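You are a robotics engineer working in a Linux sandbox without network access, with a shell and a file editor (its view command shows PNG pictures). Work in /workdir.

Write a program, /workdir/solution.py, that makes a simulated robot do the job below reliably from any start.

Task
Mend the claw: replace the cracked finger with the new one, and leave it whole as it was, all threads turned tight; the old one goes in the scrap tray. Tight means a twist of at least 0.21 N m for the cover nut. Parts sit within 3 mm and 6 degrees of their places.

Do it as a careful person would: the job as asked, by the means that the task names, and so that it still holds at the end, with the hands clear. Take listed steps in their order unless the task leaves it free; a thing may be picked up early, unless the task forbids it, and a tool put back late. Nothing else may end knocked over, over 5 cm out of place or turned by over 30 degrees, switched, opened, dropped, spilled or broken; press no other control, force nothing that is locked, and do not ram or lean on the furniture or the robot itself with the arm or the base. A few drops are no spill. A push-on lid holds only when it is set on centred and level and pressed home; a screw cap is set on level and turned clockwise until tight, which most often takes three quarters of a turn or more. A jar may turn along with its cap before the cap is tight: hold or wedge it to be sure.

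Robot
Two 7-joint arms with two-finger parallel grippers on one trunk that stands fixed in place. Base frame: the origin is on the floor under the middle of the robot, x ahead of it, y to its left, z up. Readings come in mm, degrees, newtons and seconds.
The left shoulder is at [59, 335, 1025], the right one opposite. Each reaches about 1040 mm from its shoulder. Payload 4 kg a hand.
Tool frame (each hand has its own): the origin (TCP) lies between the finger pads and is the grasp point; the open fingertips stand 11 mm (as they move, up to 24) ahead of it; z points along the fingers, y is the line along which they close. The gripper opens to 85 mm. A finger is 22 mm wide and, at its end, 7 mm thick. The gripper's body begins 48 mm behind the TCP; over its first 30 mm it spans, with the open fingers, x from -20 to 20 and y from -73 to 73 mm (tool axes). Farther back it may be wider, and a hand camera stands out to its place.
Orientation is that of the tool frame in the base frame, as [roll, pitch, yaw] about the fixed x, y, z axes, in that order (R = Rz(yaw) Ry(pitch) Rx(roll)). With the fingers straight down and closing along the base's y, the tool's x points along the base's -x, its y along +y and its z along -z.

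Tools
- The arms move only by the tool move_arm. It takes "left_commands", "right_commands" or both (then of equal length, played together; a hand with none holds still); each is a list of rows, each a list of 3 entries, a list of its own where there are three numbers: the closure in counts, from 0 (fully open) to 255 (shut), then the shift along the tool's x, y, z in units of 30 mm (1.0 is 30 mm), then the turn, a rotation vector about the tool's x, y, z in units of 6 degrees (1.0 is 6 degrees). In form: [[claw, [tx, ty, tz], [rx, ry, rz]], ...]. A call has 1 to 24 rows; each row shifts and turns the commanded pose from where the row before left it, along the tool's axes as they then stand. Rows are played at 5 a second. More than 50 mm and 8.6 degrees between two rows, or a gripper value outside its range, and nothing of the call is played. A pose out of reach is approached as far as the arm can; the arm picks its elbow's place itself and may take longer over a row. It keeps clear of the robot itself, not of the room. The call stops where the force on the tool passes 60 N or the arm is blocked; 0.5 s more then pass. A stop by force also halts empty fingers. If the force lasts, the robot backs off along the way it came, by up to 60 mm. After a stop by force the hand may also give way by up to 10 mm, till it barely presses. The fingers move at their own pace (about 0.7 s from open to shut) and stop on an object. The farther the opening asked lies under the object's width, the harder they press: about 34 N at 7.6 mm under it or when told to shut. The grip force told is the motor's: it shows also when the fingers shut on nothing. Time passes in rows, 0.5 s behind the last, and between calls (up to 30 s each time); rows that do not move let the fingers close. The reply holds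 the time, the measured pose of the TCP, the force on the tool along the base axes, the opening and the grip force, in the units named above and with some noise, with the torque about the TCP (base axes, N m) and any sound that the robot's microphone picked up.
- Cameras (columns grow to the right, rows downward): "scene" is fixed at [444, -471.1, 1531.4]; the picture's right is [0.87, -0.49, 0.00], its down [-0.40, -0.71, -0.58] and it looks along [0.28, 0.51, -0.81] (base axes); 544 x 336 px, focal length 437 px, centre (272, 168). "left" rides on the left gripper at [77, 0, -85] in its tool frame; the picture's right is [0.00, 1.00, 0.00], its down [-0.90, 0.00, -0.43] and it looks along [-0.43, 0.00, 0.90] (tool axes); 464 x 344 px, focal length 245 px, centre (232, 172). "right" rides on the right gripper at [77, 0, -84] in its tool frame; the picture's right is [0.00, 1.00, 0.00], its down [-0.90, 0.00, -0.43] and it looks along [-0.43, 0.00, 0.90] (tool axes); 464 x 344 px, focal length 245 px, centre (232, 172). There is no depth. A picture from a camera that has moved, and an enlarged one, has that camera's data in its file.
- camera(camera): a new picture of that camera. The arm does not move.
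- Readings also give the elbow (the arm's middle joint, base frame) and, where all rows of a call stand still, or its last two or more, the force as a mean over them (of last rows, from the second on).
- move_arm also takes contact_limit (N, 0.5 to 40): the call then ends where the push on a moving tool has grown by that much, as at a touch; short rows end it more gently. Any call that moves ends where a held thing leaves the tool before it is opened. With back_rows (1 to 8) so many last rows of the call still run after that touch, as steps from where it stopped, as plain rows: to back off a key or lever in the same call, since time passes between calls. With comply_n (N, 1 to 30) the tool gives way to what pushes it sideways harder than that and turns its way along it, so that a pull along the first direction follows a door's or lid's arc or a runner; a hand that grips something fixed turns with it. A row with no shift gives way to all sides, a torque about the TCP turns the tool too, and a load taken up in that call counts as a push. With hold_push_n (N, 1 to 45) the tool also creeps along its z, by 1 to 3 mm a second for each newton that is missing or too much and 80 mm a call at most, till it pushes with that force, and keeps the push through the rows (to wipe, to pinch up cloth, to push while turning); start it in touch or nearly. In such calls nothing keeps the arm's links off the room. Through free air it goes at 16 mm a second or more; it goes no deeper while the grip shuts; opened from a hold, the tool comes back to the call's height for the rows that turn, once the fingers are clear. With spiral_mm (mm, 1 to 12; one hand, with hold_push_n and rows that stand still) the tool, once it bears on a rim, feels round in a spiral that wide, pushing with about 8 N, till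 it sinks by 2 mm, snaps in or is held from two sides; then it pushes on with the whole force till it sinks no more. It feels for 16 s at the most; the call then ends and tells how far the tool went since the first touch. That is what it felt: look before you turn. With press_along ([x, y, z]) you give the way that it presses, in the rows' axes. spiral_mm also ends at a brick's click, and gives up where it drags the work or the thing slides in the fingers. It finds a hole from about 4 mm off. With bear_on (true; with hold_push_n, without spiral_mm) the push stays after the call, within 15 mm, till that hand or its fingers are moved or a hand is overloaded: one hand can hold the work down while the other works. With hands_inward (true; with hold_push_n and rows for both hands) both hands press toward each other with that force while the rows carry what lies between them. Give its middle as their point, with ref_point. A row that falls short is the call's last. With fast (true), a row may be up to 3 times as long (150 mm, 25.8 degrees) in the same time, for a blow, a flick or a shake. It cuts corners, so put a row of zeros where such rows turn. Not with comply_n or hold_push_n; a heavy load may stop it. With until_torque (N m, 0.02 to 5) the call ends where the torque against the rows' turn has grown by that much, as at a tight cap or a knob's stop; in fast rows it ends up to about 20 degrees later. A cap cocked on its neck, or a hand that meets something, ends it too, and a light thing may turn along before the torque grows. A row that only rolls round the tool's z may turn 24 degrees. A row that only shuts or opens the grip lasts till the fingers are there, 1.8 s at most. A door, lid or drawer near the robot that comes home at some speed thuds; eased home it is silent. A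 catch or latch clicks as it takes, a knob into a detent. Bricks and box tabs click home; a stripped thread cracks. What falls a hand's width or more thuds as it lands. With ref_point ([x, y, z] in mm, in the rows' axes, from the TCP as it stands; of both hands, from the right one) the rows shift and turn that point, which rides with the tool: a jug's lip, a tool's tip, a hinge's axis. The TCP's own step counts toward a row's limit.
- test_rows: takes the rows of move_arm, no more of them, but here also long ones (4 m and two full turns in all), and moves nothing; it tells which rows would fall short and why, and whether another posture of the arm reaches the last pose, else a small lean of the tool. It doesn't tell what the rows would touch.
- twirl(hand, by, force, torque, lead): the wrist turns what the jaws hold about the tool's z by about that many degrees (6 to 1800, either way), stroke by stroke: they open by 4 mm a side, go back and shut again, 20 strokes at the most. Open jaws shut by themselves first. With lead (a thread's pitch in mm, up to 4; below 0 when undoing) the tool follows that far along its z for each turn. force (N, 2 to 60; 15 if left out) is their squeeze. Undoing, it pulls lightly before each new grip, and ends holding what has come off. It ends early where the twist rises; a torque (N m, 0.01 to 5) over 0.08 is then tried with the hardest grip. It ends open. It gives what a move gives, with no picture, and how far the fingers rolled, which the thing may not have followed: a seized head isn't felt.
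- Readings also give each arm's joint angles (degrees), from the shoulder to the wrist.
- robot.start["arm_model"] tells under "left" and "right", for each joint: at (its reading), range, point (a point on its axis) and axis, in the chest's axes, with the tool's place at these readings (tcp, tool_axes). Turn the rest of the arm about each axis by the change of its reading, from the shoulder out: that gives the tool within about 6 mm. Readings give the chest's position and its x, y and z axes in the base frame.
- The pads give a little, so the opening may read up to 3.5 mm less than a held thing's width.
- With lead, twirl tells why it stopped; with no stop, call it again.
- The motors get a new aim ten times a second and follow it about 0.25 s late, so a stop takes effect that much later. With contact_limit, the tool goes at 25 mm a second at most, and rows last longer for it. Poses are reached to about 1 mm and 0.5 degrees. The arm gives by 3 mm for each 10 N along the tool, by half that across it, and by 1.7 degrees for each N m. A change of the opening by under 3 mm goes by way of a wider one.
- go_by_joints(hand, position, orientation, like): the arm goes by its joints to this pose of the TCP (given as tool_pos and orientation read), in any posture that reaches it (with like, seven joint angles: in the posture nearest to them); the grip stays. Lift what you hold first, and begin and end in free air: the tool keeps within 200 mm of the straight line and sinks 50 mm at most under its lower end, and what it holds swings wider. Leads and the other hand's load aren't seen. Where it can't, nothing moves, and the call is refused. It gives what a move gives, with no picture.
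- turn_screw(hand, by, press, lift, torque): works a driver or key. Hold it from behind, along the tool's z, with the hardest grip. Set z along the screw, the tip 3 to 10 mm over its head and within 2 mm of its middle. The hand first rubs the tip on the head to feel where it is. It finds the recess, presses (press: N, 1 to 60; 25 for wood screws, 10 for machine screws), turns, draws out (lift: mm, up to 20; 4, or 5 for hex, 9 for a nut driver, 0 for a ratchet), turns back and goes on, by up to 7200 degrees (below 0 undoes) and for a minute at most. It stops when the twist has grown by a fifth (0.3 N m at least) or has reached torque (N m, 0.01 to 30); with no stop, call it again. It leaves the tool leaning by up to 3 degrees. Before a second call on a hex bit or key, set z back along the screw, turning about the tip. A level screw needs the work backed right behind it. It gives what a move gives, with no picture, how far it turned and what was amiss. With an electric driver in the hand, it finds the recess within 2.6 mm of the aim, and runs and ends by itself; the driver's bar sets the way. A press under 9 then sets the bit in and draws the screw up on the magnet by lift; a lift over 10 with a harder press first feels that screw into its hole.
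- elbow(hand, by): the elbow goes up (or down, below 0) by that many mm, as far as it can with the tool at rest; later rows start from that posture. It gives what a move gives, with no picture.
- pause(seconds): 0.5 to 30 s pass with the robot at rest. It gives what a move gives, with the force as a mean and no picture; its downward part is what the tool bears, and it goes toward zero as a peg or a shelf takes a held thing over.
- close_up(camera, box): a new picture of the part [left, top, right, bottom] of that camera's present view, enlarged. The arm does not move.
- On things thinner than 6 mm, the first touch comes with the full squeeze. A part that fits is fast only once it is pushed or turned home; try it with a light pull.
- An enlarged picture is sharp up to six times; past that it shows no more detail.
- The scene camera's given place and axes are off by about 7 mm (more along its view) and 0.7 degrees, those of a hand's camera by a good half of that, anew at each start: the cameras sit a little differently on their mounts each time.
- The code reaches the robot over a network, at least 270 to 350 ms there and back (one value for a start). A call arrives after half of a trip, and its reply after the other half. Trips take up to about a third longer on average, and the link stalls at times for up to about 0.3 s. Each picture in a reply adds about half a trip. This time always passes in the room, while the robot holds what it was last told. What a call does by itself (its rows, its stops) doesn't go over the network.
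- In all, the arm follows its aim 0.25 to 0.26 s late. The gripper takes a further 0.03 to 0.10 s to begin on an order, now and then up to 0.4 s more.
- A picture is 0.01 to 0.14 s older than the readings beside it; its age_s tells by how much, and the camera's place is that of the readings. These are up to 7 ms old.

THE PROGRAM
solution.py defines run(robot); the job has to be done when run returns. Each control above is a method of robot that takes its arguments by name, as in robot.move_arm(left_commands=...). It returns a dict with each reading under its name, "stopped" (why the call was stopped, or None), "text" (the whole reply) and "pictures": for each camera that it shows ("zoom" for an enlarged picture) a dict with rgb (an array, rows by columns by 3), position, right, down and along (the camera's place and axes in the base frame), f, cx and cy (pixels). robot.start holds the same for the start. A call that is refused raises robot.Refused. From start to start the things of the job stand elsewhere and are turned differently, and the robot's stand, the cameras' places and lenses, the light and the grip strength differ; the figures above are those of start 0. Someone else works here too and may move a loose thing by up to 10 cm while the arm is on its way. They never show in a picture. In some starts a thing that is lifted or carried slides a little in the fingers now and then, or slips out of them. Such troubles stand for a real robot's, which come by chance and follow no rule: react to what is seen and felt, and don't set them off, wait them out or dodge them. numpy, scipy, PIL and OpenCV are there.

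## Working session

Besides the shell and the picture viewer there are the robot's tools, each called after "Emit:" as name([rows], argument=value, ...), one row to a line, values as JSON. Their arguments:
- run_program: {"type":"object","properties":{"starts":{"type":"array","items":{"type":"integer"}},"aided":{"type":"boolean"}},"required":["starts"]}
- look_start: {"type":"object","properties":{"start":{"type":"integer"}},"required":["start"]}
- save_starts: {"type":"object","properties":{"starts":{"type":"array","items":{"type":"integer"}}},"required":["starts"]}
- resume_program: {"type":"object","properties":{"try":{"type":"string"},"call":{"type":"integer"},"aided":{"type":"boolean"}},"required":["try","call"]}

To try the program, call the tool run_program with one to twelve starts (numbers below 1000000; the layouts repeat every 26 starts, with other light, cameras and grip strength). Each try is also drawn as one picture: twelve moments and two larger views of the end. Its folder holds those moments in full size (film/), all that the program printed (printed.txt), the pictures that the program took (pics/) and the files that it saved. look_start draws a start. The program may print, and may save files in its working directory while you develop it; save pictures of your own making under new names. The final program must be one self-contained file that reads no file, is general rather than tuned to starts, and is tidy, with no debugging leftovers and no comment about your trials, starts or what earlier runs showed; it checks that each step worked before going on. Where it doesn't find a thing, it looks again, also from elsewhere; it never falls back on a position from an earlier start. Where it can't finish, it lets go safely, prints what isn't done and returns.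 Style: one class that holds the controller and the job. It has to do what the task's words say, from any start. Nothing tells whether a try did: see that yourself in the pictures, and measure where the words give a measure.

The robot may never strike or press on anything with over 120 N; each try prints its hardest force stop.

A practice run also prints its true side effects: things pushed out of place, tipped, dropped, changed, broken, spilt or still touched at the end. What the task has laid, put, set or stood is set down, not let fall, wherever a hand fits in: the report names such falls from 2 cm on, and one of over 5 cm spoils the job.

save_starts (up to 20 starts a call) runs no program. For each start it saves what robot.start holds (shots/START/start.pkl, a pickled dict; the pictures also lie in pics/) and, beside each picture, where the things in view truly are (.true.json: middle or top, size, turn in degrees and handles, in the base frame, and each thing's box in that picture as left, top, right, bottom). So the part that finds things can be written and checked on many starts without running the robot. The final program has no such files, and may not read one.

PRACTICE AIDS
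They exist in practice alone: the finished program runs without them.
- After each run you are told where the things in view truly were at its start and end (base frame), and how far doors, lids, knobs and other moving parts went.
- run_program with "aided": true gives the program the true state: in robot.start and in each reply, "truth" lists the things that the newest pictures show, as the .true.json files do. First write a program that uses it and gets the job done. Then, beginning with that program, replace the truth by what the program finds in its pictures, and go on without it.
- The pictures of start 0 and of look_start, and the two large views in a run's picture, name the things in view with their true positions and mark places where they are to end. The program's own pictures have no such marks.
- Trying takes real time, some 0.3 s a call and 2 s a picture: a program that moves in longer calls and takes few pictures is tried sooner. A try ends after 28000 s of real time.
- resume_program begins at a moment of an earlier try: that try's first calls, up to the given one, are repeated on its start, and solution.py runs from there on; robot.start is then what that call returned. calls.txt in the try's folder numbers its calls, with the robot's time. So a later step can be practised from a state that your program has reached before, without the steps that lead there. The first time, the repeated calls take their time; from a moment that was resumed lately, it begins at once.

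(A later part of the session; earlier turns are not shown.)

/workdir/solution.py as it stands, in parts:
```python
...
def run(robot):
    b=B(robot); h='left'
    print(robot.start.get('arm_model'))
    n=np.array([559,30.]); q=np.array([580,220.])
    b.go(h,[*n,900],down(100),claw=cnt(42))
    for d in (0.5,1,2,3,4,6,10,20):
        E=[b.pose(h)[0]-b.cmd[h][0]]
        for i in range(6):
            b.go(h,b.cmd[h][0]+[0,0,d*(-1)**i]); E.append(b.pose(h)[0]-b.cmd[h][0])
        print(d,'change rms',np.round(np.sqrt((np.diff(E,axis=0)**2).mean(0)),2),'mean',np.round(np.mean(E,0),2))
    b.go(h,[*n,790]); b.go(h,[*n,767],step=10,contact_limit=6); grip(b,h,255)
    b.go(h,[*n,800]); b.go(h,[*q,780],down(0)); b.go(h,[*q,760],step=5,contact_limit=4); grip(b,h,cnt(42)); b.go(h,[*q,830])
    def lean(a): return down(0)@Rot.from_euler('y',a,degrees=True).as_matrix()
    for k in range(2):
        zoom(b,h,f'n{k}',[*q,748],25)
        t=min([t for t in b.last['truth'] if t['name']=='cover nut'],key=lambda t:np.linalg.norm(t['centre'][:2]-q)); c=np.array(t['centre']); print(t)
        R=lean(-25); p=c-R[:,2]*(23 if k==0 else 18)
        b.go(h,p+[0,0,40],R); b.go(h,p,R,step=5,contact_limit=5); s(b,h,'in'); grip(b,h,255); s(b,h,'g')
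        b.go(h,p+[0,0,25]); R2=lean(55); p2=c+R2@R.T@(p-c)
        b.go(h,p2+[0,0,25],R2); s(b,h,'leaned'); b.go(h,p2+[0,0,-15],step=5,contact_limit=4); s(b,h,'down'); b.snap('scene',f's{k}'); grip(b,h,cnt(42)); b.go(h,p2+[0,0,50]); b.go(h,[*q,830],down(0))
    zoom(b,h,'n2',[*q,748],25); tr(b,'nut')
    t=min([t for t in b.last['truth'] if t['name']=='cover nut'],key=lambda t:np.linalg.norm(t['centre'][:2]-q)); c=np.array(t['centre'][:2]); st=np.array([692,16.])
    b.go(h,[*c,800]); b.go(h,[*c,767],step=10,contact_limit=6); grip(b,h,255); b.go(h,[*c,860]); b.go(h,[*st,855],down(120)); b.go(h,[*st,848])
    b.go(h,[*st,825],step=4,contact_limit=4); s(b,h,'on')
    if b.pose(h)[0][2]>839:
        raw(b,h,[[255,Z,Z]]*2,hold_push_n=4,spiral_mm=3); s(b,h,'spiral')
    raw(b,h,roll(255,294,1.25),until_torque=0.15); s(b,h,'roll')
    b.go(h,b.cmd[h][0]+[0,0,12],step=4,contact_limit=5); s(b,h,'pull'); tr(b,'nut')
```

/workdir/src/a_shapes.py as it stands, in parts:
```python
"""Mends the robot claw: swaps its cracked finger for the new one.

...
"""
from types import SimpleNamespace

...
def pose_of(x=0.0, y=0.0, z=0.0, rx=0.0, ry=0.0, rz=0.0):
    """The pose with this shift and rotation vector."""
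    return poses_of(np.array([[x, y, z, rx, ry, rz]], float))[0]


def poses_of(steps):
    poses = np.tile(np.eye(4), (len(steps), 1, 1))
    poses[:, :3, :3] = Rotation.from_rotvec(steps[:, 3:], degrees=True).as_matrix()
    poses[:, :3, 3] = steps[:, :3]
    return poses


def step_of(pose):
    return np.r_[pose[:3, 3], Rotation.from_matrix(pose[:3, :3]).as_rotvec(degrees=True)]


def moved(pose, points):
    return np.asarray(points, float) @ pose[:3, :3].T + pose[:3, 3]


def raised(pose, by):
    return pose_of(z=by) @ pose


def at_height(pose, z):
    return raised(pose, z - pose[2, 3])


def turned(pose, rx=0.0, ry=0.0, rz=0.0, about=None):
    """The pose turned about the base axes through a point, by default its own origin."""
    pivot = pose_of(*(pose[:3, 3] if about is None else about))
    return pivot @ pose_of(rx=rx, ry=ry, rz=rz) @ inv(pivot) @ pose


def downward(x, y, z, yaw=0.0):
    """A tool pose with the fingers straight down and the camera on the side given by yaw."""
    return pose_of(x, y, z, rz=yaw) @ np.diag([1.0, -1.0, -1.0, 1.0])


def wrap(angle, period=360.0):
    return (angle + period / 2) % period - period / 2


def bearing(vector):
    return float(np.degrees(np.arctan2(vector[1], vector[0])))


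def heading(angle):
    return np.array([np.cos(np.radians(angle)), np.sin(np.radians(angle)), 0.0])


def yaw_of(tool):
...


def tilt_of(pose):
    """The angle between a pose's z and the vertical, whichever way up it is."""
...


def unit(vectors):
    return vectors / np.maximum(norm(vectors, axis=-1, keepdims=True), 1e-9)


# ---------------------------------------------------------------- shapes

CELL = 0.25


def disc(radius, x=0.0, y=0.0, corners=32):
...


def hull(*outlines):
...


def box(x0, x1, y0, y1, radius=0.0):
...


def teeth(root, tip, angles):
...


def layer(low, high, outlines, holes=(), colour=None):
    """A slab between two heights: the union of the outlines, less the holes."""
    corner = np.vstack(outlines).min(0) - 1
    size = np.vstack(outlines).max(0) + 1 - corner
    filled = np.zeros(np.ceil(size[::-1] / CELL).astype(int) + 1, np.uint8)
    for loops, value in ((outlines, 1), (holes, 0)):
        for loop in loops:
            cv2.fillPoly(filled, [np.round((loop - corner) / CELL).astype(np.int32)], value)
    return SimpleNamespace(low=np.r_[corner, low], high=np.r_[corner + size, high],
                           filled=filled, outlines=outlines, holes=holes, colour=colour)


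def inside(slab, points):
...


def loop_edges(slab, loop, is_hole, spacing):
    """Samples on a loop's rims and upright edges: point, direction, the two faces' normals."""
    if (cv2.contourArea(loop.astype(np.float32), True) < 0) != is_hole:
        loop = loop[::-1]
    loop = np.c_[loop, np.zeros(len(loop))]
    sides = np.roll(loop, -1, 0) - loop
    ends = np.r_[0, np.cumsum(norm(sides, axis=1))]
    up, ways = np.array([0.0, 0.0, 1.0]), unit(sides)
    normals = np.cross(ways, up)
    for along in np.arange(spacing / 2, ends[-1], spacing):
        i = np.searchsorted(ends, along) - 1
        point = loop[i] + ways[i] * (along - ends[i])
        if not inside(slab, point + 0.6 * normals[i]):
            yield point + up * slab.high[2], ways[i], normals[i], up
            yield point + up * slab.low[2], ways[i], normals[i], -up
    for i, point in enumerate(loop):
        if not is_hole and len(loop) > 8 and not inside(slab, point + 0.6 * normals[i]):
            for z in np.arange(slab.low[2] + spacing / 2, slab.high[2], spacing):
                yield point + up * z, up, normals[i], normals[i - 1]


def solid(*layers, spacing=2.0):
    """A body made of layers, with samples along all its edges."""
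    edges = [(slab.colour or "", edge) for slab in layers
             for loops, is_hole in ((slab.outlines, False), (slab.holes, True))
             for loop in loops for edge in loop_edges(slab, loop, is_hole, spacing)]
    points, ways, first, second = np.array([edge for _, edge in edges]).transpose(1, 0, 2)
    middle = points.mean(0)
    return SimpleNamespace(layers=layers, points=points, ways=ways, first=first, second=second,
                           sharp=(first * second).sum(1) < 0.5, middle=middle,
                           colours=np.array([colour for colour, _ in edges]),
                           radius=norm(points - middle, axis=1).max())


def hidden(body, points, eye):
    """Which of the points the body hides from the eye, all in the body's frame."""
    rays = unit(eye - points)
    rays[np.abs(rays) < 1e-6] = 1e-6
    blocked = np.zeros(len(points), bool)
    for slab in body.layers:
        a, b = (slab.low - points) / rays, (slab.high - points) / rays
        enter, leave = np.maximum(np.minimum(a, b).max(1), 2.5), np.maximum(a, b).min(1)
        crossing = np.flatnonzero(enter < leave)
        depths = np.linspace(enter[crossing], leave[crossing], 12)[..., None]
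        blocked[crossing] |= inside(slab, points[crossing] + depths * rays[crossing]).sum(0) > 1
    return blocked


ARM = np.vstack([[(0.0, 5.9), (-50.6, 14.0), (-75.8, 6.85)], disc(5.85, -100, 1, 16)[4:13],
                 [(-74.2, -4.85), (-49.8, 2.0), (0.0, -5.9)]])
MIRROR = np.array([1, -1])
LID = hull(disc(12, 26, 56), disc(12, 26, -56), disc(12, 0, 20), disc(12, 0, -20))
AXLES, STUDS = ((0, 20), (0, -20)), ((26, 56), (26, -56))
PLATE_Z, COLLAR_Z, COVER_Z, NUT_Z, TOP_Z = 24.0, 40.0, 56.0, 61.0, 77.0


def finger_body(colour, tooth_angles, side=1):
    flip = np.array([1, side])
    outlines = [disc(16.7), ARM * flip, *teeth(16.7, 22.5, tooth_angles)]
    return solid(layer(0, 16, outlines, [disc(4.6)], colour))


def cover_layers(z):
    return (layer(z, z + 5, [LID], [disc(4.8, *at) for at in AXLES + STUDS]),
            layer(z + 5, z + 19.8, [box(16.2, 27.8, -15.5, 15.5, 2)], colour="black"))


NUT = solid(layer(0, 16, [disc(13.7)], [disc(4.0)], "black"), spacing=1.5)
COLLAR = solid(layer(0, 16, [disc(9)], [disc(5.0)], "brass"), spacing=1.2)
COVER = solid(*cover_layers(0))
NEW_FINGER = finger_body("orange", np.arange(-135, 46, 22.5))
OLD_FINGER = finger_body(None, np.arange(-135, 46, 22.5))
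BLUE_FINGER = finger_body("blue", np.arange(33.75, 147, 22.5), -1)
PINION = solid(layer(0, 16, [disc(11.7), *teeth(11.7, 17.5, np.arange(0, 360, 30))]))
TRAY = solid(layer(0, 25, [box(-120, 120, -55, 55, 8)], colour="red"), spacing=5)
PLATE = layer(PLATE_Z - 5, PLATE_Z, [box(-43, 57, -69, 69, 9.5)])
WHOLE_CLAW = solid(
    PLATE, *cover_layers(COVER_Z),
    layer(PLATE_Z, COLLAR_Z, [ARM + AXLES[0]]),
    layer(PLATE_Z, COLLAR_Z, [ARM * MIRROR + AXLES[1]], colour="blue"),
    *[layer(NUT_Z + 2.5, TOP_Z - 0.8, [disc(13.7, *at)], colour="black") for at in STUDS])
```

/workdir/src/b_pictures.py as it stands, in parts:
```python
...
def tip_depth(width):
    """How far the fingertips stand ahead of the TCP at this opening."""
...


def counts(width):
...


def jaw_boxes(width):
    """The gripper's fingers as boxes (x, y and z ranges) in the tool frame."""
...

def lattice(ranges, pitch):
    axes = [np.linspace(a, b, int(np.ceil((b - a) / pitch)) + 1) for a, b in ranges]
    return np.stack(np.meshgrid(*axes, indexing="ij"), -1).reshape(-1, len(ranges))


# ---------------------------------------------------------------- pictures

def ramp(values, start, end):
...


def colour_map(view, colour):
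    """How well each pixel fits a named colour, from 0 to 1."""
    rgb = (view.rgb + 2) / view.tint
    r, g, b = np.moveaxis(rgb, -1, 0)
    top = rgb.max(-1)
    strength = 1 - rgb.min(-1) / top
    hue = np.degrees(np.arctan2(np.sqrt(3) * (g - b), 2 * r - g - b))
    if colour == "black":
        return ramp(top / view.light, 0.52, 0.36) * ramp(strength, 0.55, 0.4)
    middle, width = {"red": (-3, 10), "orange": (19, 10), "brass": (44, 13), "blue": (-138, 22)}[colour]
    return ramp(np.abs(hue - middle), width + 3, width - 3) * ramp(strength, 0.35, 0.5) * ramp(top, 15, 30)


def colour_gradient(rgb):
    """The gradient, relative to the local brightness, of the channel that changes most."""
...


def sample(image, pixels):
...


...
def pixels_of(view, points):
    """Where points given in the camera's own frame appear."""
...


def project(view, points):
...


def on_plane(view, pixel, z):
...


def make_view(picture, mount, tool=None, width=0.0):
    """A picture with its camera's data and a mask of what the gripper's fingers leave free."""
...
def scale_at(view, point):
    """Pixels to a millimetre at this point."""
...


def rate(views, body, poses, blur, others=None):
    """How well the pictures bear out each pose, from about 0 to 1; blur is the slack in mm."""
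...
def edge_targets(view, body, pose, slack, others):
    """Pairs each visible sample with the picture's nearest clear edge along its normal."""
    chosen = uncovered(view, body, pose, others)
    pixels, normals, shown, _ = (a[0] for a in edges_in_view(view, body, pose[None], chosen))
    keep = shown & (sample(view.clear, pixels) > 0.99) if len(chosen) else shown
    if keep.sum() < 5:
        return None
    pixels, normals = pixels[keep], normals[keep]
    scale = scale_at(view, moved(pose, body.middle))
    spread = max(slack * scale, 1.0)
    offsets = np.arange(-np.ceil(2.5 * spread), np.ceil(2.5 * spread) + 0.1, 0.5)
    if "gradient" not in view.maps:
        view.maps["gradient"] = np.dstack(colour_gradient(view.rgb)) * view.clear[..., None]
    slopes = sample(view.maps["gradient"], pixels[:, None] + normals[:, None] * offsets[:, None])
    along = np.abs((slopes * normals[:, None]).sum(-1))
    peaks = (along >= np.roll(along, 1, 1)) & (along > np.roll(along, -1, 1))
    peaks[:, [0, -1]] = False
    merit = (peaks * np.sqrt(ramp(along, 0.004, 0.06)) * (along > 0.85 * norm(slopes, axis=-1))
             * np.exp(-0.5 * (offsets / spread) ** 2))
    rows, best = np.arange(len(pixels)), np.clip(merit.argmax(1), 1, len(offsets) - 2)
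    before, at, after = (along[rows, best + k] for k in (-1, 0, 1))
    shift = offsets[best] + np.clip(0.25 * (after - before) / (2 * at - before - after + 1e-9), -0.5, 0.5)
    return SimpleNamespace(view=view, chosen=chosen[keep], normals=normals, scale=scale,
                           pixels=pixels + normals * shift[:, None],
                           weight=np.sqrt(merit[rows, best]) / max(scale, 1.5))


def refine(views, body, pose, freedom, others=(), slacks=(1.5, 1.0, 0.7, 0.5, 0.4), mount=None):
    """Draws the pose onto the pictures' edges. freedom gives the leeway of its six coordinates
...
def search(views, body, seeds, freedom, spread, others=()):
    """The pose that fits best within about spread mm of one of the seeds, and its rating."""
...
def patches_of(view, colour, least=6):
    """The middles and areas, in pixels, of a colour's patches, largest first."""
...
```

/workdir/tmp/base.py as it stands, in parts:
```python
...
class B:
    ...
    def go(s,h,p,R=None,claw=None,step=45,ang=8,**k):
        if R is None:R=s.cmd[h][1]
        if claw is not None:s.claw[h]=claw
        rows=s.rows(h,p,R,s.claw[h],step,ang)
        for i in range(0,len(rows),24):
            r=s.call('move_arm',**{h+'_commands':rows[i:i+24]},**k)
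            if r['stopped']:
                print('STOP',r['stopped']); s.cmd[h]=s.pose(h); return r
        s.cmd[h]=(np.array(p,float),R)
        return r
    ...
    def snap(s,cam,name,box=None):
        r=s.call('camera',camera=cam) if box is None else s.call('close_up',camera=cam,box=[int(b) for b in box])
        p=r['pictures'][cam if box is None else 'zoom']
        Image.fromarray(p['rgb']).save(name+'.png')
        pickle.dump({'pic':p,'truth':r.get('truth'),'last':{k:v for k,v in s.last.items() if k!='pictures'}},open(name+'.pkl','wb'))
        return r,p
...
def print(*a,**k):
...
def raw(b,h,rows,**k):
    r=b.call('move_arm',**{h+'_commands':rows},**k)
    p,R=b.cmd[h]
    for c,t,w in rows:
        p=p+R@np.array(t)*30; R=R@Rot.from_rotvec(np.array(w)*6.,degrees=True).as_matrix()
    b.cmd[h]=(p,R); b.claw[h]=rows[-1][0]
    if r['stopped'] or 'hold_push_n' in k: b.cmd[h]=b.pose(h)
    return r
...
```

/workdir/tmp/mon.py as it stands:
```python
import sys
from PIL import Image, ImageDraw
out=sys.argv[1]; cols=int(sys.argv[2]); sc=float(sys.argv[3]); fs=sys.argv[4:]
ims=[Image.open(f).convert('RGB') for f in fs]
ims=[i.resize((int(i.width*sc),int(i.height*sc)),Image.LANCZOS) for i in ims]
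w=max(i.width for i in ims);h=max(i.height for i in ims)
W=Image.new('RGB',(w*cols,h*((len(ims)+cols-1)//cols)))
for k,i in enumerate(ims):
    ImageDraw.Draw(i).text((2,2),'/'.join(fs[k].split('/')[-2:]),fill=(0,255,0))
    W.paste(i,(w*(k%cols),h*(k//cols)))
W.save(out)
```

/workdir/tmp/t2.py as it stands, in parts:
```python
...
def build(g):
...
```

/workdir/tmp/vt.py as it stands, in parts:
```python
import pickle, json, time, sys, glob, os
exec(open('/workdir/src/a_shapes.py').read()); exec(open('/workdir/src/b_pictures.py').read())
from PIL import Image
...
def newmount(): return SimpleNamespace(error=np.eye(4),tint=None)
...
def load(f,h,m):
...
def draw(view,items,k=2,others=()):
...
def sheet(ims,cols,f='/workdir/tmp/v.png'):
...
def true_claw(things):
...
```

```bash
cd /workdir && sed -e "s/\.0\b//g; s/'//g; s/  */ /g" runs/012_start7/log.txt | cut -c1-330; python tmp/mon.py tmp/m0.png 3 1 runs/012_start7/{n0,n1,n2}.png; python - <<'EOF'
import pickle,json,numpy as np
s=pickle.load(open('shots/0/start.pkl','rb')); print(s['arm_model']['left']); print([k for k in s])
for i in range(26):
    T={}
    for c in ('left','right','scene'):
        for t in json.load(open(f'shots/{i}/pics/000_{c}.true.json'))['things']: T[t['name']]=t
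    s=pickle.load(open(f'shots/{i}/start.pkl','rb'))
    print(i,*[(int(T[n]['centre'][0]),int(T[n]['centre'][1]),int(T[n]['yaw']+90)) if n in T else None for n in('claw cover','new finger','scrap tray')],s['chest position'][2],end=' | ' if i%2==0 else '\n')
EOF
```

```text
{left: {at: [-2.56, 13.83, -31.45, 89.46, 7.3, 78.76, 150.45], range: [[-175, 175], [-126, 126], [-175, 175], [2, 145], [-175, 175], [-117, 117], [-175, 175]], point: [[60, 330, -128.4], [59.8, 335.4, 0], [109.7, 344, 204.3], [157, 340.7, 409.4], [331.8, 234.2, 369.6], [422.1, 182.7, 348.9], [422, 182.6, 181.5]], axis: [[0, 0, -
0.5 change rms [0.47 0.63 0.64] mean [0.33 0.17 0.24]
1 change rms [0.33 0.26 0.71] mean [ 0.63 -0.04 0.51]
2 change rms [0.21 0.16 0.63] mean [ 1.26 -0.47 0.53]
3 change rms [0.42 1. 0.51] mean [ 1.29 -0.17 0.8 ]
4 change rms [0.31 0.16 0.59] mean [ 0.87 -0.39 0.34]
6 change rms [0.43 0.17 0.47] mean [ 0.41 -0.07 0.29]
10 change rms [0.62 0.63 0.36] mean [ 0.49 -0.7 0.07]
20 change rms [0.68 0.48 0.47] mean [ 1. -0.6 -0.19]
{name: cover nut, centre: [580, 220, 748], size: [28, 28, 16], yaw: -77, tilt: 0, foot_top_z: [740, 756]}
in 313.2 [589.9, 219.3, 768.2] [179.8, 25.1, -0.1] F [-0.1, 0, -0.4] w 41.7 J [ 5. 68. -12. 49. 6. 89. -14.] []
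g 314.7 [589.9, 219.3, 768.7] [179.8, 25, -0.1] F [-0.3, -0.1, 0.4] w 27.2 J [ 5. 68. -12. 49. 6. 89. -14.] []
leaned 319.4 [560.4, 219.4, 786.8] [179.9, -55.1, -0.1] F [-0.4, -1, 0] w 26.9 J [ 48. 59. 33. 140. -6. -60. -36.] []
down 321.4 [561.6, 219.1, 766.9] [179.9, -54.9, -0.1] F [0.8, 0.5, -0.2] w 25.9 J [ 47. 63. 31. 139. -8. -62. -37.] stopped in row 6 (le []
{name: cover nut, centre: [577, 219, 753], size: [28, 28, 16], yaw: -89, tilt: 90, foot_top_z: [735, 771]}
in 333.7 [584.1, 219.5, 770.1] [-179.9, 24.8, 0] F [-1, 0.1, -0.1] w 42.2 J [ 8. 66. -5. 51. 1. 87. -11.] []
g 335.1 [584.6, 219.4, 770] [-179.9, 24.8, 0] F [-0.2, 0.3, 0.3] w 26 J [ 8. 66. -5. 51. 1. 87. -11.] []
leaned 339.9 [561.8, 219.8, 790.3] [-180, -55, -0.1] F [0.2, -0.3, 0.4] w 26 J [ 45. 57. 29. 140. -8. -60. -32.] []
down 342.2 [561.9, 219.8, 762.6] [-180, -55, -0.1] F [0.3, 0.2, 0.3] w 26 J [ 44. 62. 27. 138. -10. -64. -33.] stopped in row 7 (le []
 truth [(cover nut, [578, 220, 748], -113, 180), (cover nut, [559, -100, 748], -21, 0)]
on 363.8 [692.7, 15, 828] [-179.9, 0.2, 119.9] F [-0.6, -0.3, 2.5] w 25.7 J [ 31. 70. 24. 28. -23. 85. -140.] []
roll 369.6 [692.1, 15.9, 827.9] [-179.8, 0, -174.2] F [-1.4, -0.3, 6.5] w 25.7 J [ 18. 74. -50. 27. 47. 88. 136.] []
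pull 371 [692.1, 16, 835.8] [-179.8, 0.1, -173.9] F [-0.5, 0.1, -0.3] w 25.7 J [ 18. 74. -50. 26. 47. 89. 136.] []
 truth [(cover nut, [692, 16, 817], 73, 180), (cover nut, [559, -100, 748], -21, 0)]
{'at': [-8.67, 26.96, -38.76, 82.02, 16.95, 76.88, 149.12], 'range': [[-175.0, 175.0], [-126.0, 126.0], [-175.0, 175.0], [2.0, 145.0], [-175.0, 175.0], [-117.0, 117.0], [-175.0, 175.0]], 'point': [[60.0, 330.0, -128.4], [59.2, 335.3, 0.0], [152.5, 356.0, 187.5], [244.0, 364.9, 376.8], [415.5, 255.3, 331.5], [504.0, 202.2, 307.5], [504.1, 202.1, 140.1]], 'axis': [[0.0, 0.0, -1.0], [-0.1508, 0.9886, 0.0], [0.4482, 0.0684, 0.8913], [0.4341, 0.855, -0.2839], [0.8361, -0.4997, -0.2263], [0.513, 0.8584, 0.0002], [0.0007, -0.0002, -1.0]], 'slides': [False, False, False, False, False, False, False], 'tcp': [504.2, 202.0, -2.0], 'tool_axes': [[-1.0, -0.0002, -0.0007], [-0.0002, 1.0, -0.0002], [0.0007, -0.0002, -1.0]]}
['stopped', 'text', 'time_s', 'left_tool_pos', 'left_orientation', 'left_contact_force', 'left_torque', 'left_gripper_width', 'left_grasp_force', 'left_joint angles', 'left_elbow', 'right_tool_pos', 'right_orientation', 'right_contact_force', 'right_torque', 'right_gripper_width', 'right_grasp_force', 'right_joint angles', 'right_elbow', 'chest position', 'chest axes', 'pictures', 'arm_model']
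0 (679, -40, 0) (727, 103, 213) (679, -181, -3) 1024.8 | 1 (614, 416, 45) (465, 427, 37) None 1024.9
2 (679, 60, 0) (576, -19, 110) (698, -160, 0) 1024.7 | 3 (679, -40, 0) (646, 91, 43) (698, -260, 0) 1024.7
4 (579, 452, 45) (495, 669, 244) (697, 378, 226) 1024.8 | 5 (579, 381, 45) (351, 629, 118) None 1024.8
6 (679, -40, 0) (734, 123, -64) (698, -260, 0) 1024.8 | 7 (679, -40, 0) (677, 114, 116) (698, -260, 0) 1024.8
8 (679, 10, 0) (821, -21, 127) (698, -210, 0) 1024.8 | 9 (679, 10, 0) (634, 337, 91) None 1024.8
10 (614, 487, 45) (435, 620, 181) None 1025.0 | 11 (416, -544, -45) (681, -358, 235) (274, -713, -45) 1024.9
12 (679, 60, 0) (721, 206, 148) (698, -160, 0) 1024.9 | 13 (679, -40, 0) (676, 172, 141) (698, -260, 0) 1024.8
14 (614, 487, 45) (543, 655, -20) None 1024.9 | 15 (679, -40, 0) (669, 278, 189) (698, -260, 0) 1024.7
16 (650, 452, 45) (465, 505, -1) None 1024.8 | 17 (579, 452, 45) (414, 509, 215) None 1024.9
18 (614, 487, 45) (467, 511, 30) None 1024.8 | 19 (579, 381, 45) (485, 505, 265) None 1024.9
20 (679, -40, 0) (650, 134, -84) (698, -260, 0) 1024.9 | 21 (679, -40, 0) (714, 173, 102) (672, -175, -11) 1024.6
22 (452, -579, -45) (614, -467, 70) (386, -692, 134) 1024.8 | 23 (614, 416, 45) (567, 589, 109) None 1024.6
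24 (679, -40, 0) (827, 242, -43) (698, -260, 0) 1025.0 | 25 (679, 60, 0) (625, 356, 75) (698, -160, 0) 1024.8
```

View /workdir/tmp/m0.png

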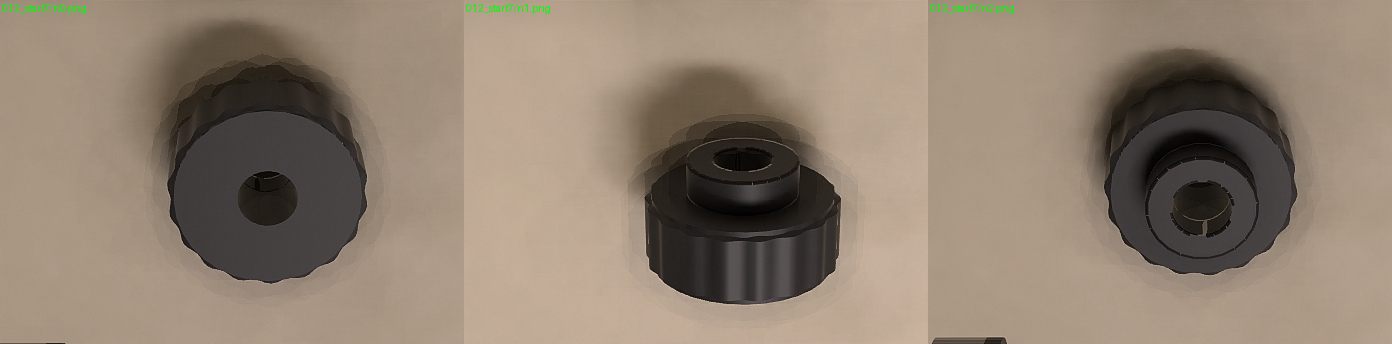

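```bash
cd /workdir
python - <<'EOF'
import re
s=open('src/a_shapes.py').read()
s=s.replace('from types import SimpleNamespace','from itertools import product\nfrom types import SimpleNamespace')
s=s.replace('''def unit(vectors):
    return vectors / np.maximum(norm(vectors, axis=-1, keepdims=True), 1e-9)
''','''def unit(vectors):
    return vectors / np.maximum(norm(vectors, axis=-1, keepdims=True), 1e-9)


def lattice(ranges, pitch):
    axes = [np.linspace(a, b, int(np.ceil((b - a) / pitch)) + 1) for a, b in ranges]
    return np.stack(np.meshgrid(*axes, indexing="ij"), -1).reshape(-1, len(ranges))
''')
a=s.index('def solid('); b=s.index('def hidden(')
s=s[:a]+'''def solid(*layers, spacing=2.0):
    """A body made of layers, with samples along all its edges and throughout its bulk."""
    edges = [("" if is_hole else slab.colour, edge) for slab in layers
             for loops, is_hole in ((slab.outlines, False), (slab.holes, True))
             for loop in loops for edge in loop_edges(slab, loop, is_hole, spacing)]
    points, ways, first, second = np.array([edge for _, edge in edges]).transpose(1, 0, 2)
    middle = (points.min(0) + points.max(0)) / 2
    return SimpleNamespace(layers=layers, points=points, ways=ways, first=first, second=second,
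                           sharp=(first * second).sum(1) < 0.5, middle=middle,
                           colours=np.array([colour for colour, _ in edges]),
                           bulk=np.vstack([bulk_of(slab) for slab in layers]),
                           radius=norm(points - middle, axis=1).max())


'''+s[b:]
s=s.replace('def layer(low, high, outlines, holes=(), colour=None):','def layer(low, high, outlines, holes=(), colour=""):')
s=s.replace('''def loop_edges(''','''def bulk_of(slab):
    points = lattice(np.c_[slab.low, slab.high], 1.4)
    return points[inside(slab, points)]


def loop_edges(''')
a=s.index('ARM = np.vstack')
s=s[:a]+'''ARM = np.vstack([[(0.0, 5.9), (-50.6, 14.0), (-75.8, 6.85)], disc(5.85, -100, 1, 16)[4:13],
                 [(-74.2, -4.85), (-49.8, 2.0), (0.0, -5.9)]])
MIRROR = np.array([1, -1])
AXLES, STUDS, STOPS = ((0, 20), (0, -20)), ((26, 56), (26, -56)), ((-32.5, 41), (-32.5, -41))
PLATE_Z, COLLAR_Z, COVER_Z, NUT_Z, TOP_Z = 24.0, 40.0, 56.0, 61.0, 77.0
AXLE_TOP, STUD_TOP, THREAD_LENGTH, THREAD_PITCH = 59.7, 75.5, 7.7, 1.25


def finger_body(colour, tooth_angles, arm):
    return solid(layer(0, 16, [disc(16.7), arm], [disc(4.6)], colour),
                 layer(2, 14, [disc(15.5), *teeth(16.7, 22.5, tooth_angles)], [disc(17)], colour))


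def nut_layers(x, y, z):
    return (layer(z + 6, z + 16, [disc(13.7, x, y)], [disc(4.2, x, y)], "black"),
            layer(z, z + 6, [disc(8, x, y)], [disc(4.2, x, y)], "black"))


def cover_layers(z):
    outline = hull(*[disc(12, *at) for at in AXLES + STUDS])
    return (layer(z + 5, z + 20.5, [box(16.2, 27.8, -15.5, 15.5, 2)], colour="black"),
            layer(z, z + 5, [outline], [disc(4.8, *at) for at in AXLES + STUDS]))


NUT = solid(*nut_layers(0, 0, 0), spacing=1.5)
COLLAR = solid(layer(0, 16, [disc(9)], [disc(5.0)], "brass"), spacing=1.2)
COVER = solid(*cover_layers(0))
NEW_FINGER = finger_body("orange", np.arange(-135, 46, 22.5), ARM)
OLD_FINGER = finger_body("grey", np.arange(-135, 46, 22.5), ARM)
BLUE_FINGER = finger_body("blue", np.arange(33.75, 147, 22.5), ARM * MIRROR)
TRAY = solid(layer(0, 25, [box(-120, 120, -55, 55, 8)], [box(-116, 116, -51, 51, 5)], "red"), spacing=5)
PLATE = layer(PLATE_Z - 5, PLATE_Z, [box(-43, 57, -69, 69, 9.5)])
FRAME = solid(
    PLATE,
    layer(PLATE_Z, 34, [disc(2.5, *at) for at in STOPS]),
    layer(PLATE_Z, COLLAR_Z, [disc(17, 35, 20)]),
    layer(PLATE_Z, AXLE_TOP, [disc(4, *at) for at in AXLES]),
    layer(COLLAR_Z, COVER_Z, [disc(9, *AXLES[1])], colour="brass"),
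    layer(PLATE_Z, COVER_Z, [disc(7, *at) for at in STUDS]),
    layer(COVER_Z, STUD_TOP, [disc(4, *at) for at in STUDS]))
WHOLE_CLAW = solid(
    layer(PLATE_Z, COLLAR_Z, [ARM * MIRROR + AXLES[1]], colour="blue"),
    layer(PLATE_Z, COLLAR_Z, [ARM + AXLES[0]]),
    PLATE, *cover_layers(COVER_Z), *[nut_layers(*at, NUT_Z)[0] for at in STUDS])


'''
open('src/a_shapes.py','w').write(s)
s=open('src/b_pictures.py').read()
a=s.index('def lattice('); b=s.index('# ---------------------------------------------------------------- pictures')
s=s[:a]+'''def gripper_cloud(width):
    """Points that fill the gripper, its camera and the wrist, in the tool frame."""
    body = [((-40, 40), (-45, 45), (-300, -78)), ((40, 105), (-25, 25), (-120, -70))]
    return np.vstack([lattice(ranges, 4 if i % 5 < 2 else 9) for i, ranges in enumerate(jaw_boxes(width))]
                     + [lattice(ranges, 20) for ranges in body])


'''+s[b:]
open('src/b_pictures.py','w').write(s)
EOF
cat > tmp/t4.py <<'EOF'
exec(open('/workdir/tmp/vt.py').read())
ims=[]
m=newmount(); load('runs/012_start7/n0_w.pkl','left',m)
for f,P in (('n0',pose_of(580,220,740)),('n1',pose_of(577+8,219,753,ry=-90)),('n2',pose_of(578,220,756,rx=180))):
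    v=load(f'runs/012_start7/{f}.pkl','left',m); P,sc=search([v],NUT,[P],(10,10,10,5,5,0),4); print(f,step_of(P),sc); ims.append(draw(v,[(NUT,P)],1.2))
v=load('runs/010_start7/held.pkl','left',m); B=finger_body("",np.arange(-135,46,22.5),ARM); P,sc=search([v],B,[pose_of(666,-20,805)],(10,10,10,0,0,5),4); print(step_of(P),sc); ims.append(draw(v,[(B,P)],1.2))
for s in (3,20):
    m=newmount(); load(f'runs/009_start{s}/cal0_w.pkl','left',m); v=load(f'runs/009_start{s}/f0.pkl','left',m)
    t=[t for t in v.truth if t['name']=='new finger'][0]; F=pose_of(*t['centre'][:2],740,rz=t['yaw']+90)@pose_of(41.7,3)
    P,sc=search([v],NEW_FINGER,[F],(10,10,10,0,0,5),4); print(sc); ims.append(draw(v,[(NEW_FINGER,P)],1.2))
sheet(ims,3)
for s in (1,3,4,9,10,11,12,16,18,20,22,25):
    h='right' if s in(11,22) else 'left'; m=newmount(); v=load(f'runs/009_start{s}/cal0_w.pkl',h,m); C=true_claw(v.truth)
    V=[load(f'runs/009_start{s}/cal{i}.pkl',h,m) for i in range(4)]
    refine(V,WHOLE_CLAW,C,(0,)*6,slacks=(5,4,3,2,1.5,1),mount=m)
    c=sample(v.rgb,project(v,moved(C,[[-88,21,40],[-88,60,0],[-88,-21,40],[-200,0,0]])))/m.tint; print(s,m.tint,round(v.light),*np.round(c).astype(int))
EOF
python tmp/t4.py
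```

```text
n0 [587.03 214.53 738.47  -6.1  -21.94   3.2 ] 0.5127336804602265
n1 [585.47 213.64 753.07   0.19 -93.84  -0.61] 0.7070689953346098
n2 [ 574.99  214.34  745.69 -171.7     1.22  -29.81] 0.5803857176426032
[667.04 -25.05 805.11   0.     0.    -0.67] 0.5037564066925575
0.4847918030536774
0.45638484095913195
1 [1.   0.93 0.85] 138 [108 115 131] [152 152 153] [ 74  95 163] [51 53 61]
3 [1.   0.88 0.74] 185 [155 164 186] [216 216 220] [105 133 225] [30 29 27]
4 [1.   0.98 0.84] 168 [124 132 150] [167 168 168] [ 78 103 183] [62 66 75]
9 [1.   0.96 0.85] 202 [160 170 193] [224 225 229] [106 137 228] [30 29 29]
10 [1.   0.88 0.75] 179 [142 150 170] [199 200 201] [ 99 125 211] [65 66 74]
11 [1.   0.92 0.8 ] 163 [120 126 144] [162 162 162] [ 78 101 177] [82 86 99]
12 [1.   0.94 0.86] 168 [145 155 176] [199 200 204] [108 136 221] [19 18 18]
16 [1.   0.87 0.74] 170 [134 142 161] [177 181 180] [ 86 116 203] [53 55 60]
18 [1.   0.89 0.75] 166 [136 145 164] [187 188 191] [ 95 120 205] [64 66 76]
20 [1.   0.92 0.79] 208 [182 192 220] [254 258 263] [132 164 265] [31 30 29]
22 [1.   0.88 0.71] 178 [129 135 151] [186 186 187] [ 87 112 195] [63 67 76]
25 [1.   0.9  0.78] 175 [134 143 163] [185 187 190] [ 91 116 199] [21 20 18]
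```

View /workdir/tmp/v.png

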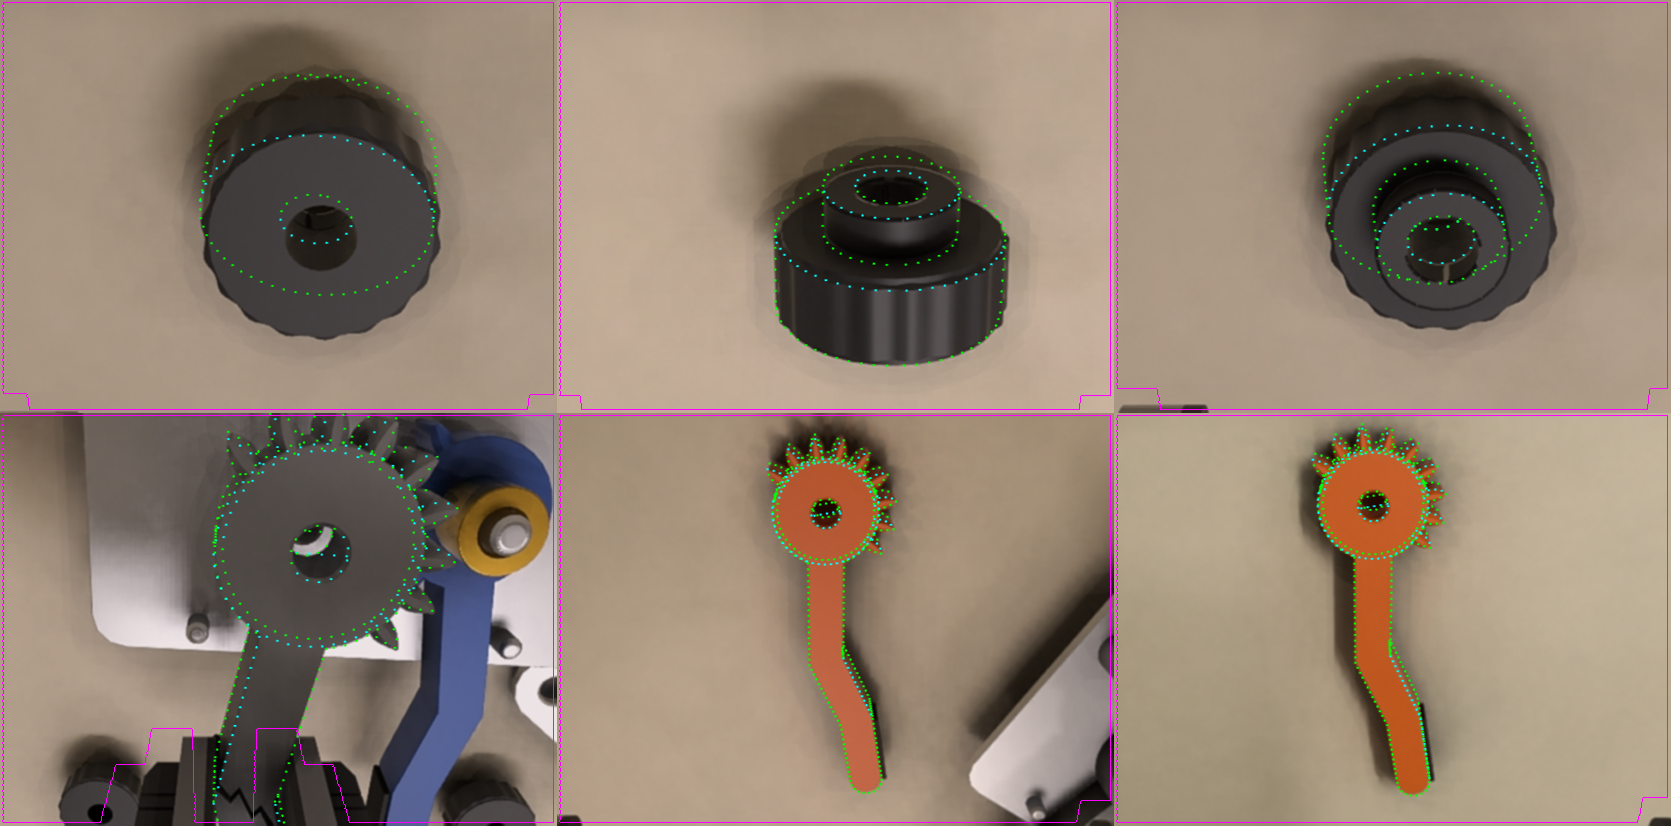

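```bash
cd /workdir && python - <<'EOF'
s=open('src/a_shapes.py').read()
s=s.replace("[disc(15.5), *teeth(16.7, 22.5, tooth_angles)], [disc(17)], colour))","teeth(16.7, 22.5, tooth_angles), colour=colour))")
s=s.replace('''    points, ways, first, second = np.array([edge for _, edge in edges]).transpose(1, 0, 2)
    middle =''','''    samples = np.array([edge for _, edge in edges])
    beside = samples[:, 0] + 0.6 * samples[:, 2] - 0.1 * samples[:, 3]
    bare = ~np.any([inside(slab, beside) & (slab.low[2] < beside[:, 2]) & (beside[:, 2] < slab.high[2])
                    for slab in layers], 0)
    points, ways, first, second = samples[bare].transpose(1, 0, 2)
    middle =''').replace("colours=np.array([colour for colour, _ in edges]),","colours=np.array([colour for colour, _ in edges])[bare],")
open('src/a_shapes.py','w').write(s)

s=open('src/b_pictures.py').read()
s=s.replace('''        return ramp(top / view.light, 0.52, 0.36) * ramp(strength, 0.55, 0.4)
''','''        limit = 0.25 + 0.3 * ramp(b / r, 0.85, 1.1)
        return ramp(top / view.light - limit, 0.07, -0.07) * ramp(b / r, 1.9, 1.6) * ramp(r / g, 1.9, 1.5)
    if colour == "grey":
        return ramp(b / r, 1.05, 1.15) * ramp(b / r, 1.6, 1.4) * ramp(top / view.light, 0.45, 0.6)
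''')
s+='''def blanked(view, things):
    """A copy of the view in which the coloured layer of each (body, pose) does not count."""
    view = SimpleNamespace(**{**vars(view), "clear": view.clear.copy(), "maps": {}})
    for body, pose in things:
        points = moved(pose, body.points[body.colours == body.layers[0].colour])
        cv2.fillConvexPoly(view.clear, np.round(hull(project(view, points))).astype(np.int32), 0)
    return view


def seeds_at(view, body, pixels, attitudes, floors, count=3000):
    """Random poses in which the body lies on one of the floors and covers one of the pixels."""
    random = np.random.default_rng(2)
    spins = np.c_[np.zeros((count, 5)), random.uniform(0, 360, count)]
    which = random.integers(len(attitudes), size=count)
    resting = np.array([raised(pose, -moved(pose, body.points)[:, 2].min()) for pose in attitudes])
    poses = poses_of(spins) @ resting[which]
    poses[:, 2, 3] += random.choice(floors, count)
    bulk = bulk_of(body.layers[0])
    anchors = bulk.mean(0) + (random.choice(bulk, count) - bulk.mean(0)) * random.random((count, 1)) ** 2
    for pose, anchor, pixel in zip(poses, anchors, random.choice(pixels, count)):
        anchor = moved(pose, anchor)
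        pose[:3, 3] += on_plane(view, pixel, anchor[2]) - anchor
    return poses


# ---------------------------------------------------------------- the table, in the claw's frame

MAP_PITCH = 2.0
MAP = lattice(((-360, 440), (-560, 560), (0, 0)), MAP_PITCH).reshape(401, 561, 3)


def cells_of(points):
    cells = np.round((points[..., :2] - MAP[0, 0, :2]) / MAP_PITCH).astype(int)
    return tuple(np.moveaxis(np.clip(cells, 0, np.array(MAP.shape[:2]) - 1), -1, 0))


def widened(grid, margin):
    size = 2 * round(margin / MAP_PITCH) + 1
    return cv2.dilate(np.float32(grid), cv2.getStructuringElement(cv2.MORPH_ELLIPSE, (size, size)))


def relief(things):
    """How high the things (body, pose) stand over each cell of the map."""
    heights = np.zeros(MAP.shape[:2])
    for body, pose in things:
        points = moved(pose, body.bulk)
        np.maximum.at(heights, cells_of(points), points[:, 2])
    return heights


def bare_table(views, claw):
    """The cells that some view shows as plain table top, in one piece with that round the claw."""
    ring = np.abs(norm(MAP, axis=-1) - 125) < 35
    plain, seen = np.zeros((2, *ring.shape), bool)
    for view in views:
        pixels = project(view, moved(claw, MAP))
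        shown = (sample(view.clear, pixels) > 0.99)
        tones = np.log(sample(view.rgb, pixels) + 5)
        tones -= np.median(tones[shown & ring] if (shown & ring).sum() > 3000 else tones[shown], 0)
        rough = cv2.dilate(np.hypot(*colour_gradient(view.rgb)), np.ones((3, 3)))
        plain |= (shown & (np.ptp(tones, axis=-1) < 0.1 + 0.3 * np.maximum(-tones[..., 1], 0))
                  & (np.abs(tones[..., 1]) < 0.45) & (sample(rough, pixels) < 0.025))
        seen |= shown
    labels = ndimage.label(ndimage.binary_opening(plain, iterations=3))[0]
    return np.isin(labels, labels[ring]) & (labels > 0)


'''
s=s.replace("    plain, seen = np.zeros((2, *ring.shape), bool)\n","    plain = np.zeros_like(ring)\n").replace("        seen |= shown\n","").replace("(sample(view.clear, pixels) > 0.99)\n        tones","sample(view.clear, pixels) > 0.99\n        tones")
open('src/b_pictures.py','w').write(s)
EOF
cat > src/c_job.py <<'EOF'
# ---------------------------------------------------------------- the job

TABLE_HEIGHTS = np.arange(640, 861, 30.0)
CRUISE = TOP_Z + 10
LEANS = (-25, 55)
STROKE = 315.0
TIGHT = 0.33
TOUCH = 4.0


def make_part(name, body, seat, post, pinch, width, yaws, attitudes=(0,), mounted=True):
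    """A loose part. The jaws take it at pinch, where it is width thick, with the camera toward
    one of the yaws. post is the height of the post that it goes over, and attitudes are the
    tilts at which it can come to rest."""
    return SimpleNamespace(name=name, body=body, seat=pose_of(*seat), entry=post - seat[2],
                           pinch=pinch, width=width, yaws=yaws, round=body in (NUT, COLLAR),
                           attitudes=[pose_of(ry=tilt) for tilt in attitudes], owner=None,
                           pose=pose_of(*seat) if mounted else None, sure=mounted)


class ClawMender:
    """Drives the robot and does the job. A step that goes wrong raises RuntimeError."""

    def __init__(self, robot):
        self.robot, self.readings = robot, robot.start
        self.mounts = {name: self.describe_camera(name) for name in ("scene", "left", "right")}
        self.hands = [self.describe_hand(name) for name in ("left", "right")]
        self.hand = self.hands[0]
        self.held = self.hold = self.bare = None
        self.nuts = [make_part("nut", NUT, (*at, NUT_Z), STUD_TOP, (0, 0, 9), 27, (0,), (0, 50, 90, 180))
                     for at in STUDS]
        self.cover = make_part("cover", COVER, (0, 0, COVER_Z), STUD_TOP, (22, 0, 13), 12, (90, -90))
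        self.collar = make_part("collar", COLLAR, (*AXLES[0], COLLAR_Z), AXLE_TOP, (0, 0, 9), 18,
                                (90, -90), (0, 90))
        finger = (*AXLES[0], PLATE_Z), AXLE_TOP, (-50, 6.9, 8), 14, (3,)
        self.old = make_part("cracked finger", OLD_FINGER, *finger)
        self.new = make_part("new finger", NEW_FINGER, *finger, mounted=False)
        self.blue = make_part("blue finger", BLUE_FINGER, (*AXLES[1], PLATE_Z), AXLE_TOP,
                              (-50, -6.9, 8), 14, (-3,))
        self.tray = SimpleNamespace(name="tray", body=TRAY, attitudes=[np.eye(4)], round=False,
                                    pose=None, sure=False)
        self.things = [*self.nuts, self.cover, self.collar, self.old, self.new, self.blue, self.tray]

    # ------------------------------------------------------------ the robot

    def describe_camera(self, name):
        mount = SimpleNamespace(error=np.eye(4), tint=None)
        view = make_view(self.readings["pictures"][name], mount)
        mount.place = view.camera if name == "scene" else inv(self.tool(name)) @ view.camera
        mount.f, mount.centre, mount.size = view.f, view.centre, np.array(view.rgb.shape[1::-1])
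        return mount

    def describe_hand(self, name):
        model = self.readings["arm_model"][name]
        points = np.array([*model["point"][1::2], model["tcp"]]) @ np.array(self.readings["chest axes"])
        upper, fore, wrist = norm(np.diff(points, axis=0), axis=1)
        shoulder, tool = points[0] + self.readings["chest position"], self.tool(name)
        outward = bearing(tool[:3, 3] - shoulder)
        home = downward(*(shoulder + 350 * heading(outward) + (0, 0, 30)), outward)
        return SimpleNamespace(name=name, shoulder=shoulder, span=upper + fore - 6, wrist=wrist,
                               home=home, aim=tool, closure=0, claw=None)

    def call(self, control, **arguments):
        reply = getattr(self.robot, control)(**arguments)
        if "left_tool_pos" in reply:
            self.readings = reply
        return reply

    def read(self, reading, name=None):
        return np.array(self.readings[f"{name or self.hand.name}_{reading}"], float)

    def tool(self, name=None):
        pose = pose_of(*self.read("tool_pos", name))
        pose[:3, :3] = Rotation.from_euler("xyz", self.read("orientation", name), degrees=True).as_matrix()
        return pose

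    def azimuth(self, point):
        return bearing(point - self.hand.shoulder)

    def wrist_turn(self, tool):
        """About how far the wrist is turned from the middle of its range."""
        return wrap(yaw_of(tool) - self.azimuth(tool[:3, 3]))

    def spare_reach(self, tool, hand=None):
        hand = hand or self.hand
        return hand.span - norm(moved(tool, (0, 0, -hand.wrist)) - hand.shoulder)

    def within_reach(self, tool, about):
        """The tool pose, leaning outward about a point as far as the arm's length demands."""
        lean = heading(self.azimuth(about) - 90)
        for _ in range(45):
            if self.spare_reach(tool) < 0:
                tool = turned(tool, *lean, about=about)
        return tool

    def path(self, start, end, pace=40.0, turn=8.0):
        """Poses from start to end that keep the wrist within its range."""
        ends = []
        for pose in (start, end):
            yaw = self.azimuth(pose[:3, 3]) + self.wrist_turn(pose)
            ends.append(np.r_[pose[:3, 3], step_of(pose @ inv(downward(0, 0, 0, yaw)))[3:], yaw])
        change = ends[1] - ends[0]
        count = np.ceil(max(norm(change[:3]) / pace, (norm(change[3:6]) + abs(change[6])) / turn, 1))
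        return [pose_of(*at[:6]) @ downward(0, 0, 0, at[6]) for at in np.linspace(*ends, int(count) + 1)]

    def rows(self, steps):
        return {f"{self.hand.name}_commands": [
            [self.hand.closure, (step[:3] / 30).tolist(), (step[3:] / 6).tolist()] for step in steps]}

    def play(self, steps, **options):
        """Moves the working hand by these steps. Tells whether it was stopped on the way."""
        hand, stopped = self.hand, None
        for batch in np.array_split(np.array(steps, float), np.ceil(len(steps) / 24)):
            stopped = self.call("move_arm", **self.rows(batch), **options)["stopped"]
            for step in batch:
                hand.aim = hand.aim @ pose_of(*step)
            if stopped:
                break
        error = step_of(inv(hand.aim) @ self.tool())
        hand.aim = hand.aim @ pose_of(*error * np.where(np.abs(error) > 2, 1, 0.35))
        if "hold_push_n" in options or stopped and "contact_limit" not in options:
            hand.aim = self.tool()
        part = self.held
        if part:
            part.pose = inv(hand.claw) @ self.tool() @ self.hold
            if "left the tool" in (stopped or "") or self.read("gripper_width") < part.width - 5:
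                self.held, part.sure = None, False
                raise RuntimeError(f"the {part.name} slipped out of the fingers")
        if stopped and not options:
            raise RuntimeError(f"a move was {stopped}")
        return bool(stopped)

    def move(self, target, pace=40.0, **options):
        return self.play(steps_along(self.path(self.hand.aim, target, pace)), **options)

    def feel_to(self, target, pace=5.0, limit=TOUCH):
        """Moves until a touch. Tells how far short of the target's height the tool ended."""
        self.move(target, pace, contact_limit=limit)
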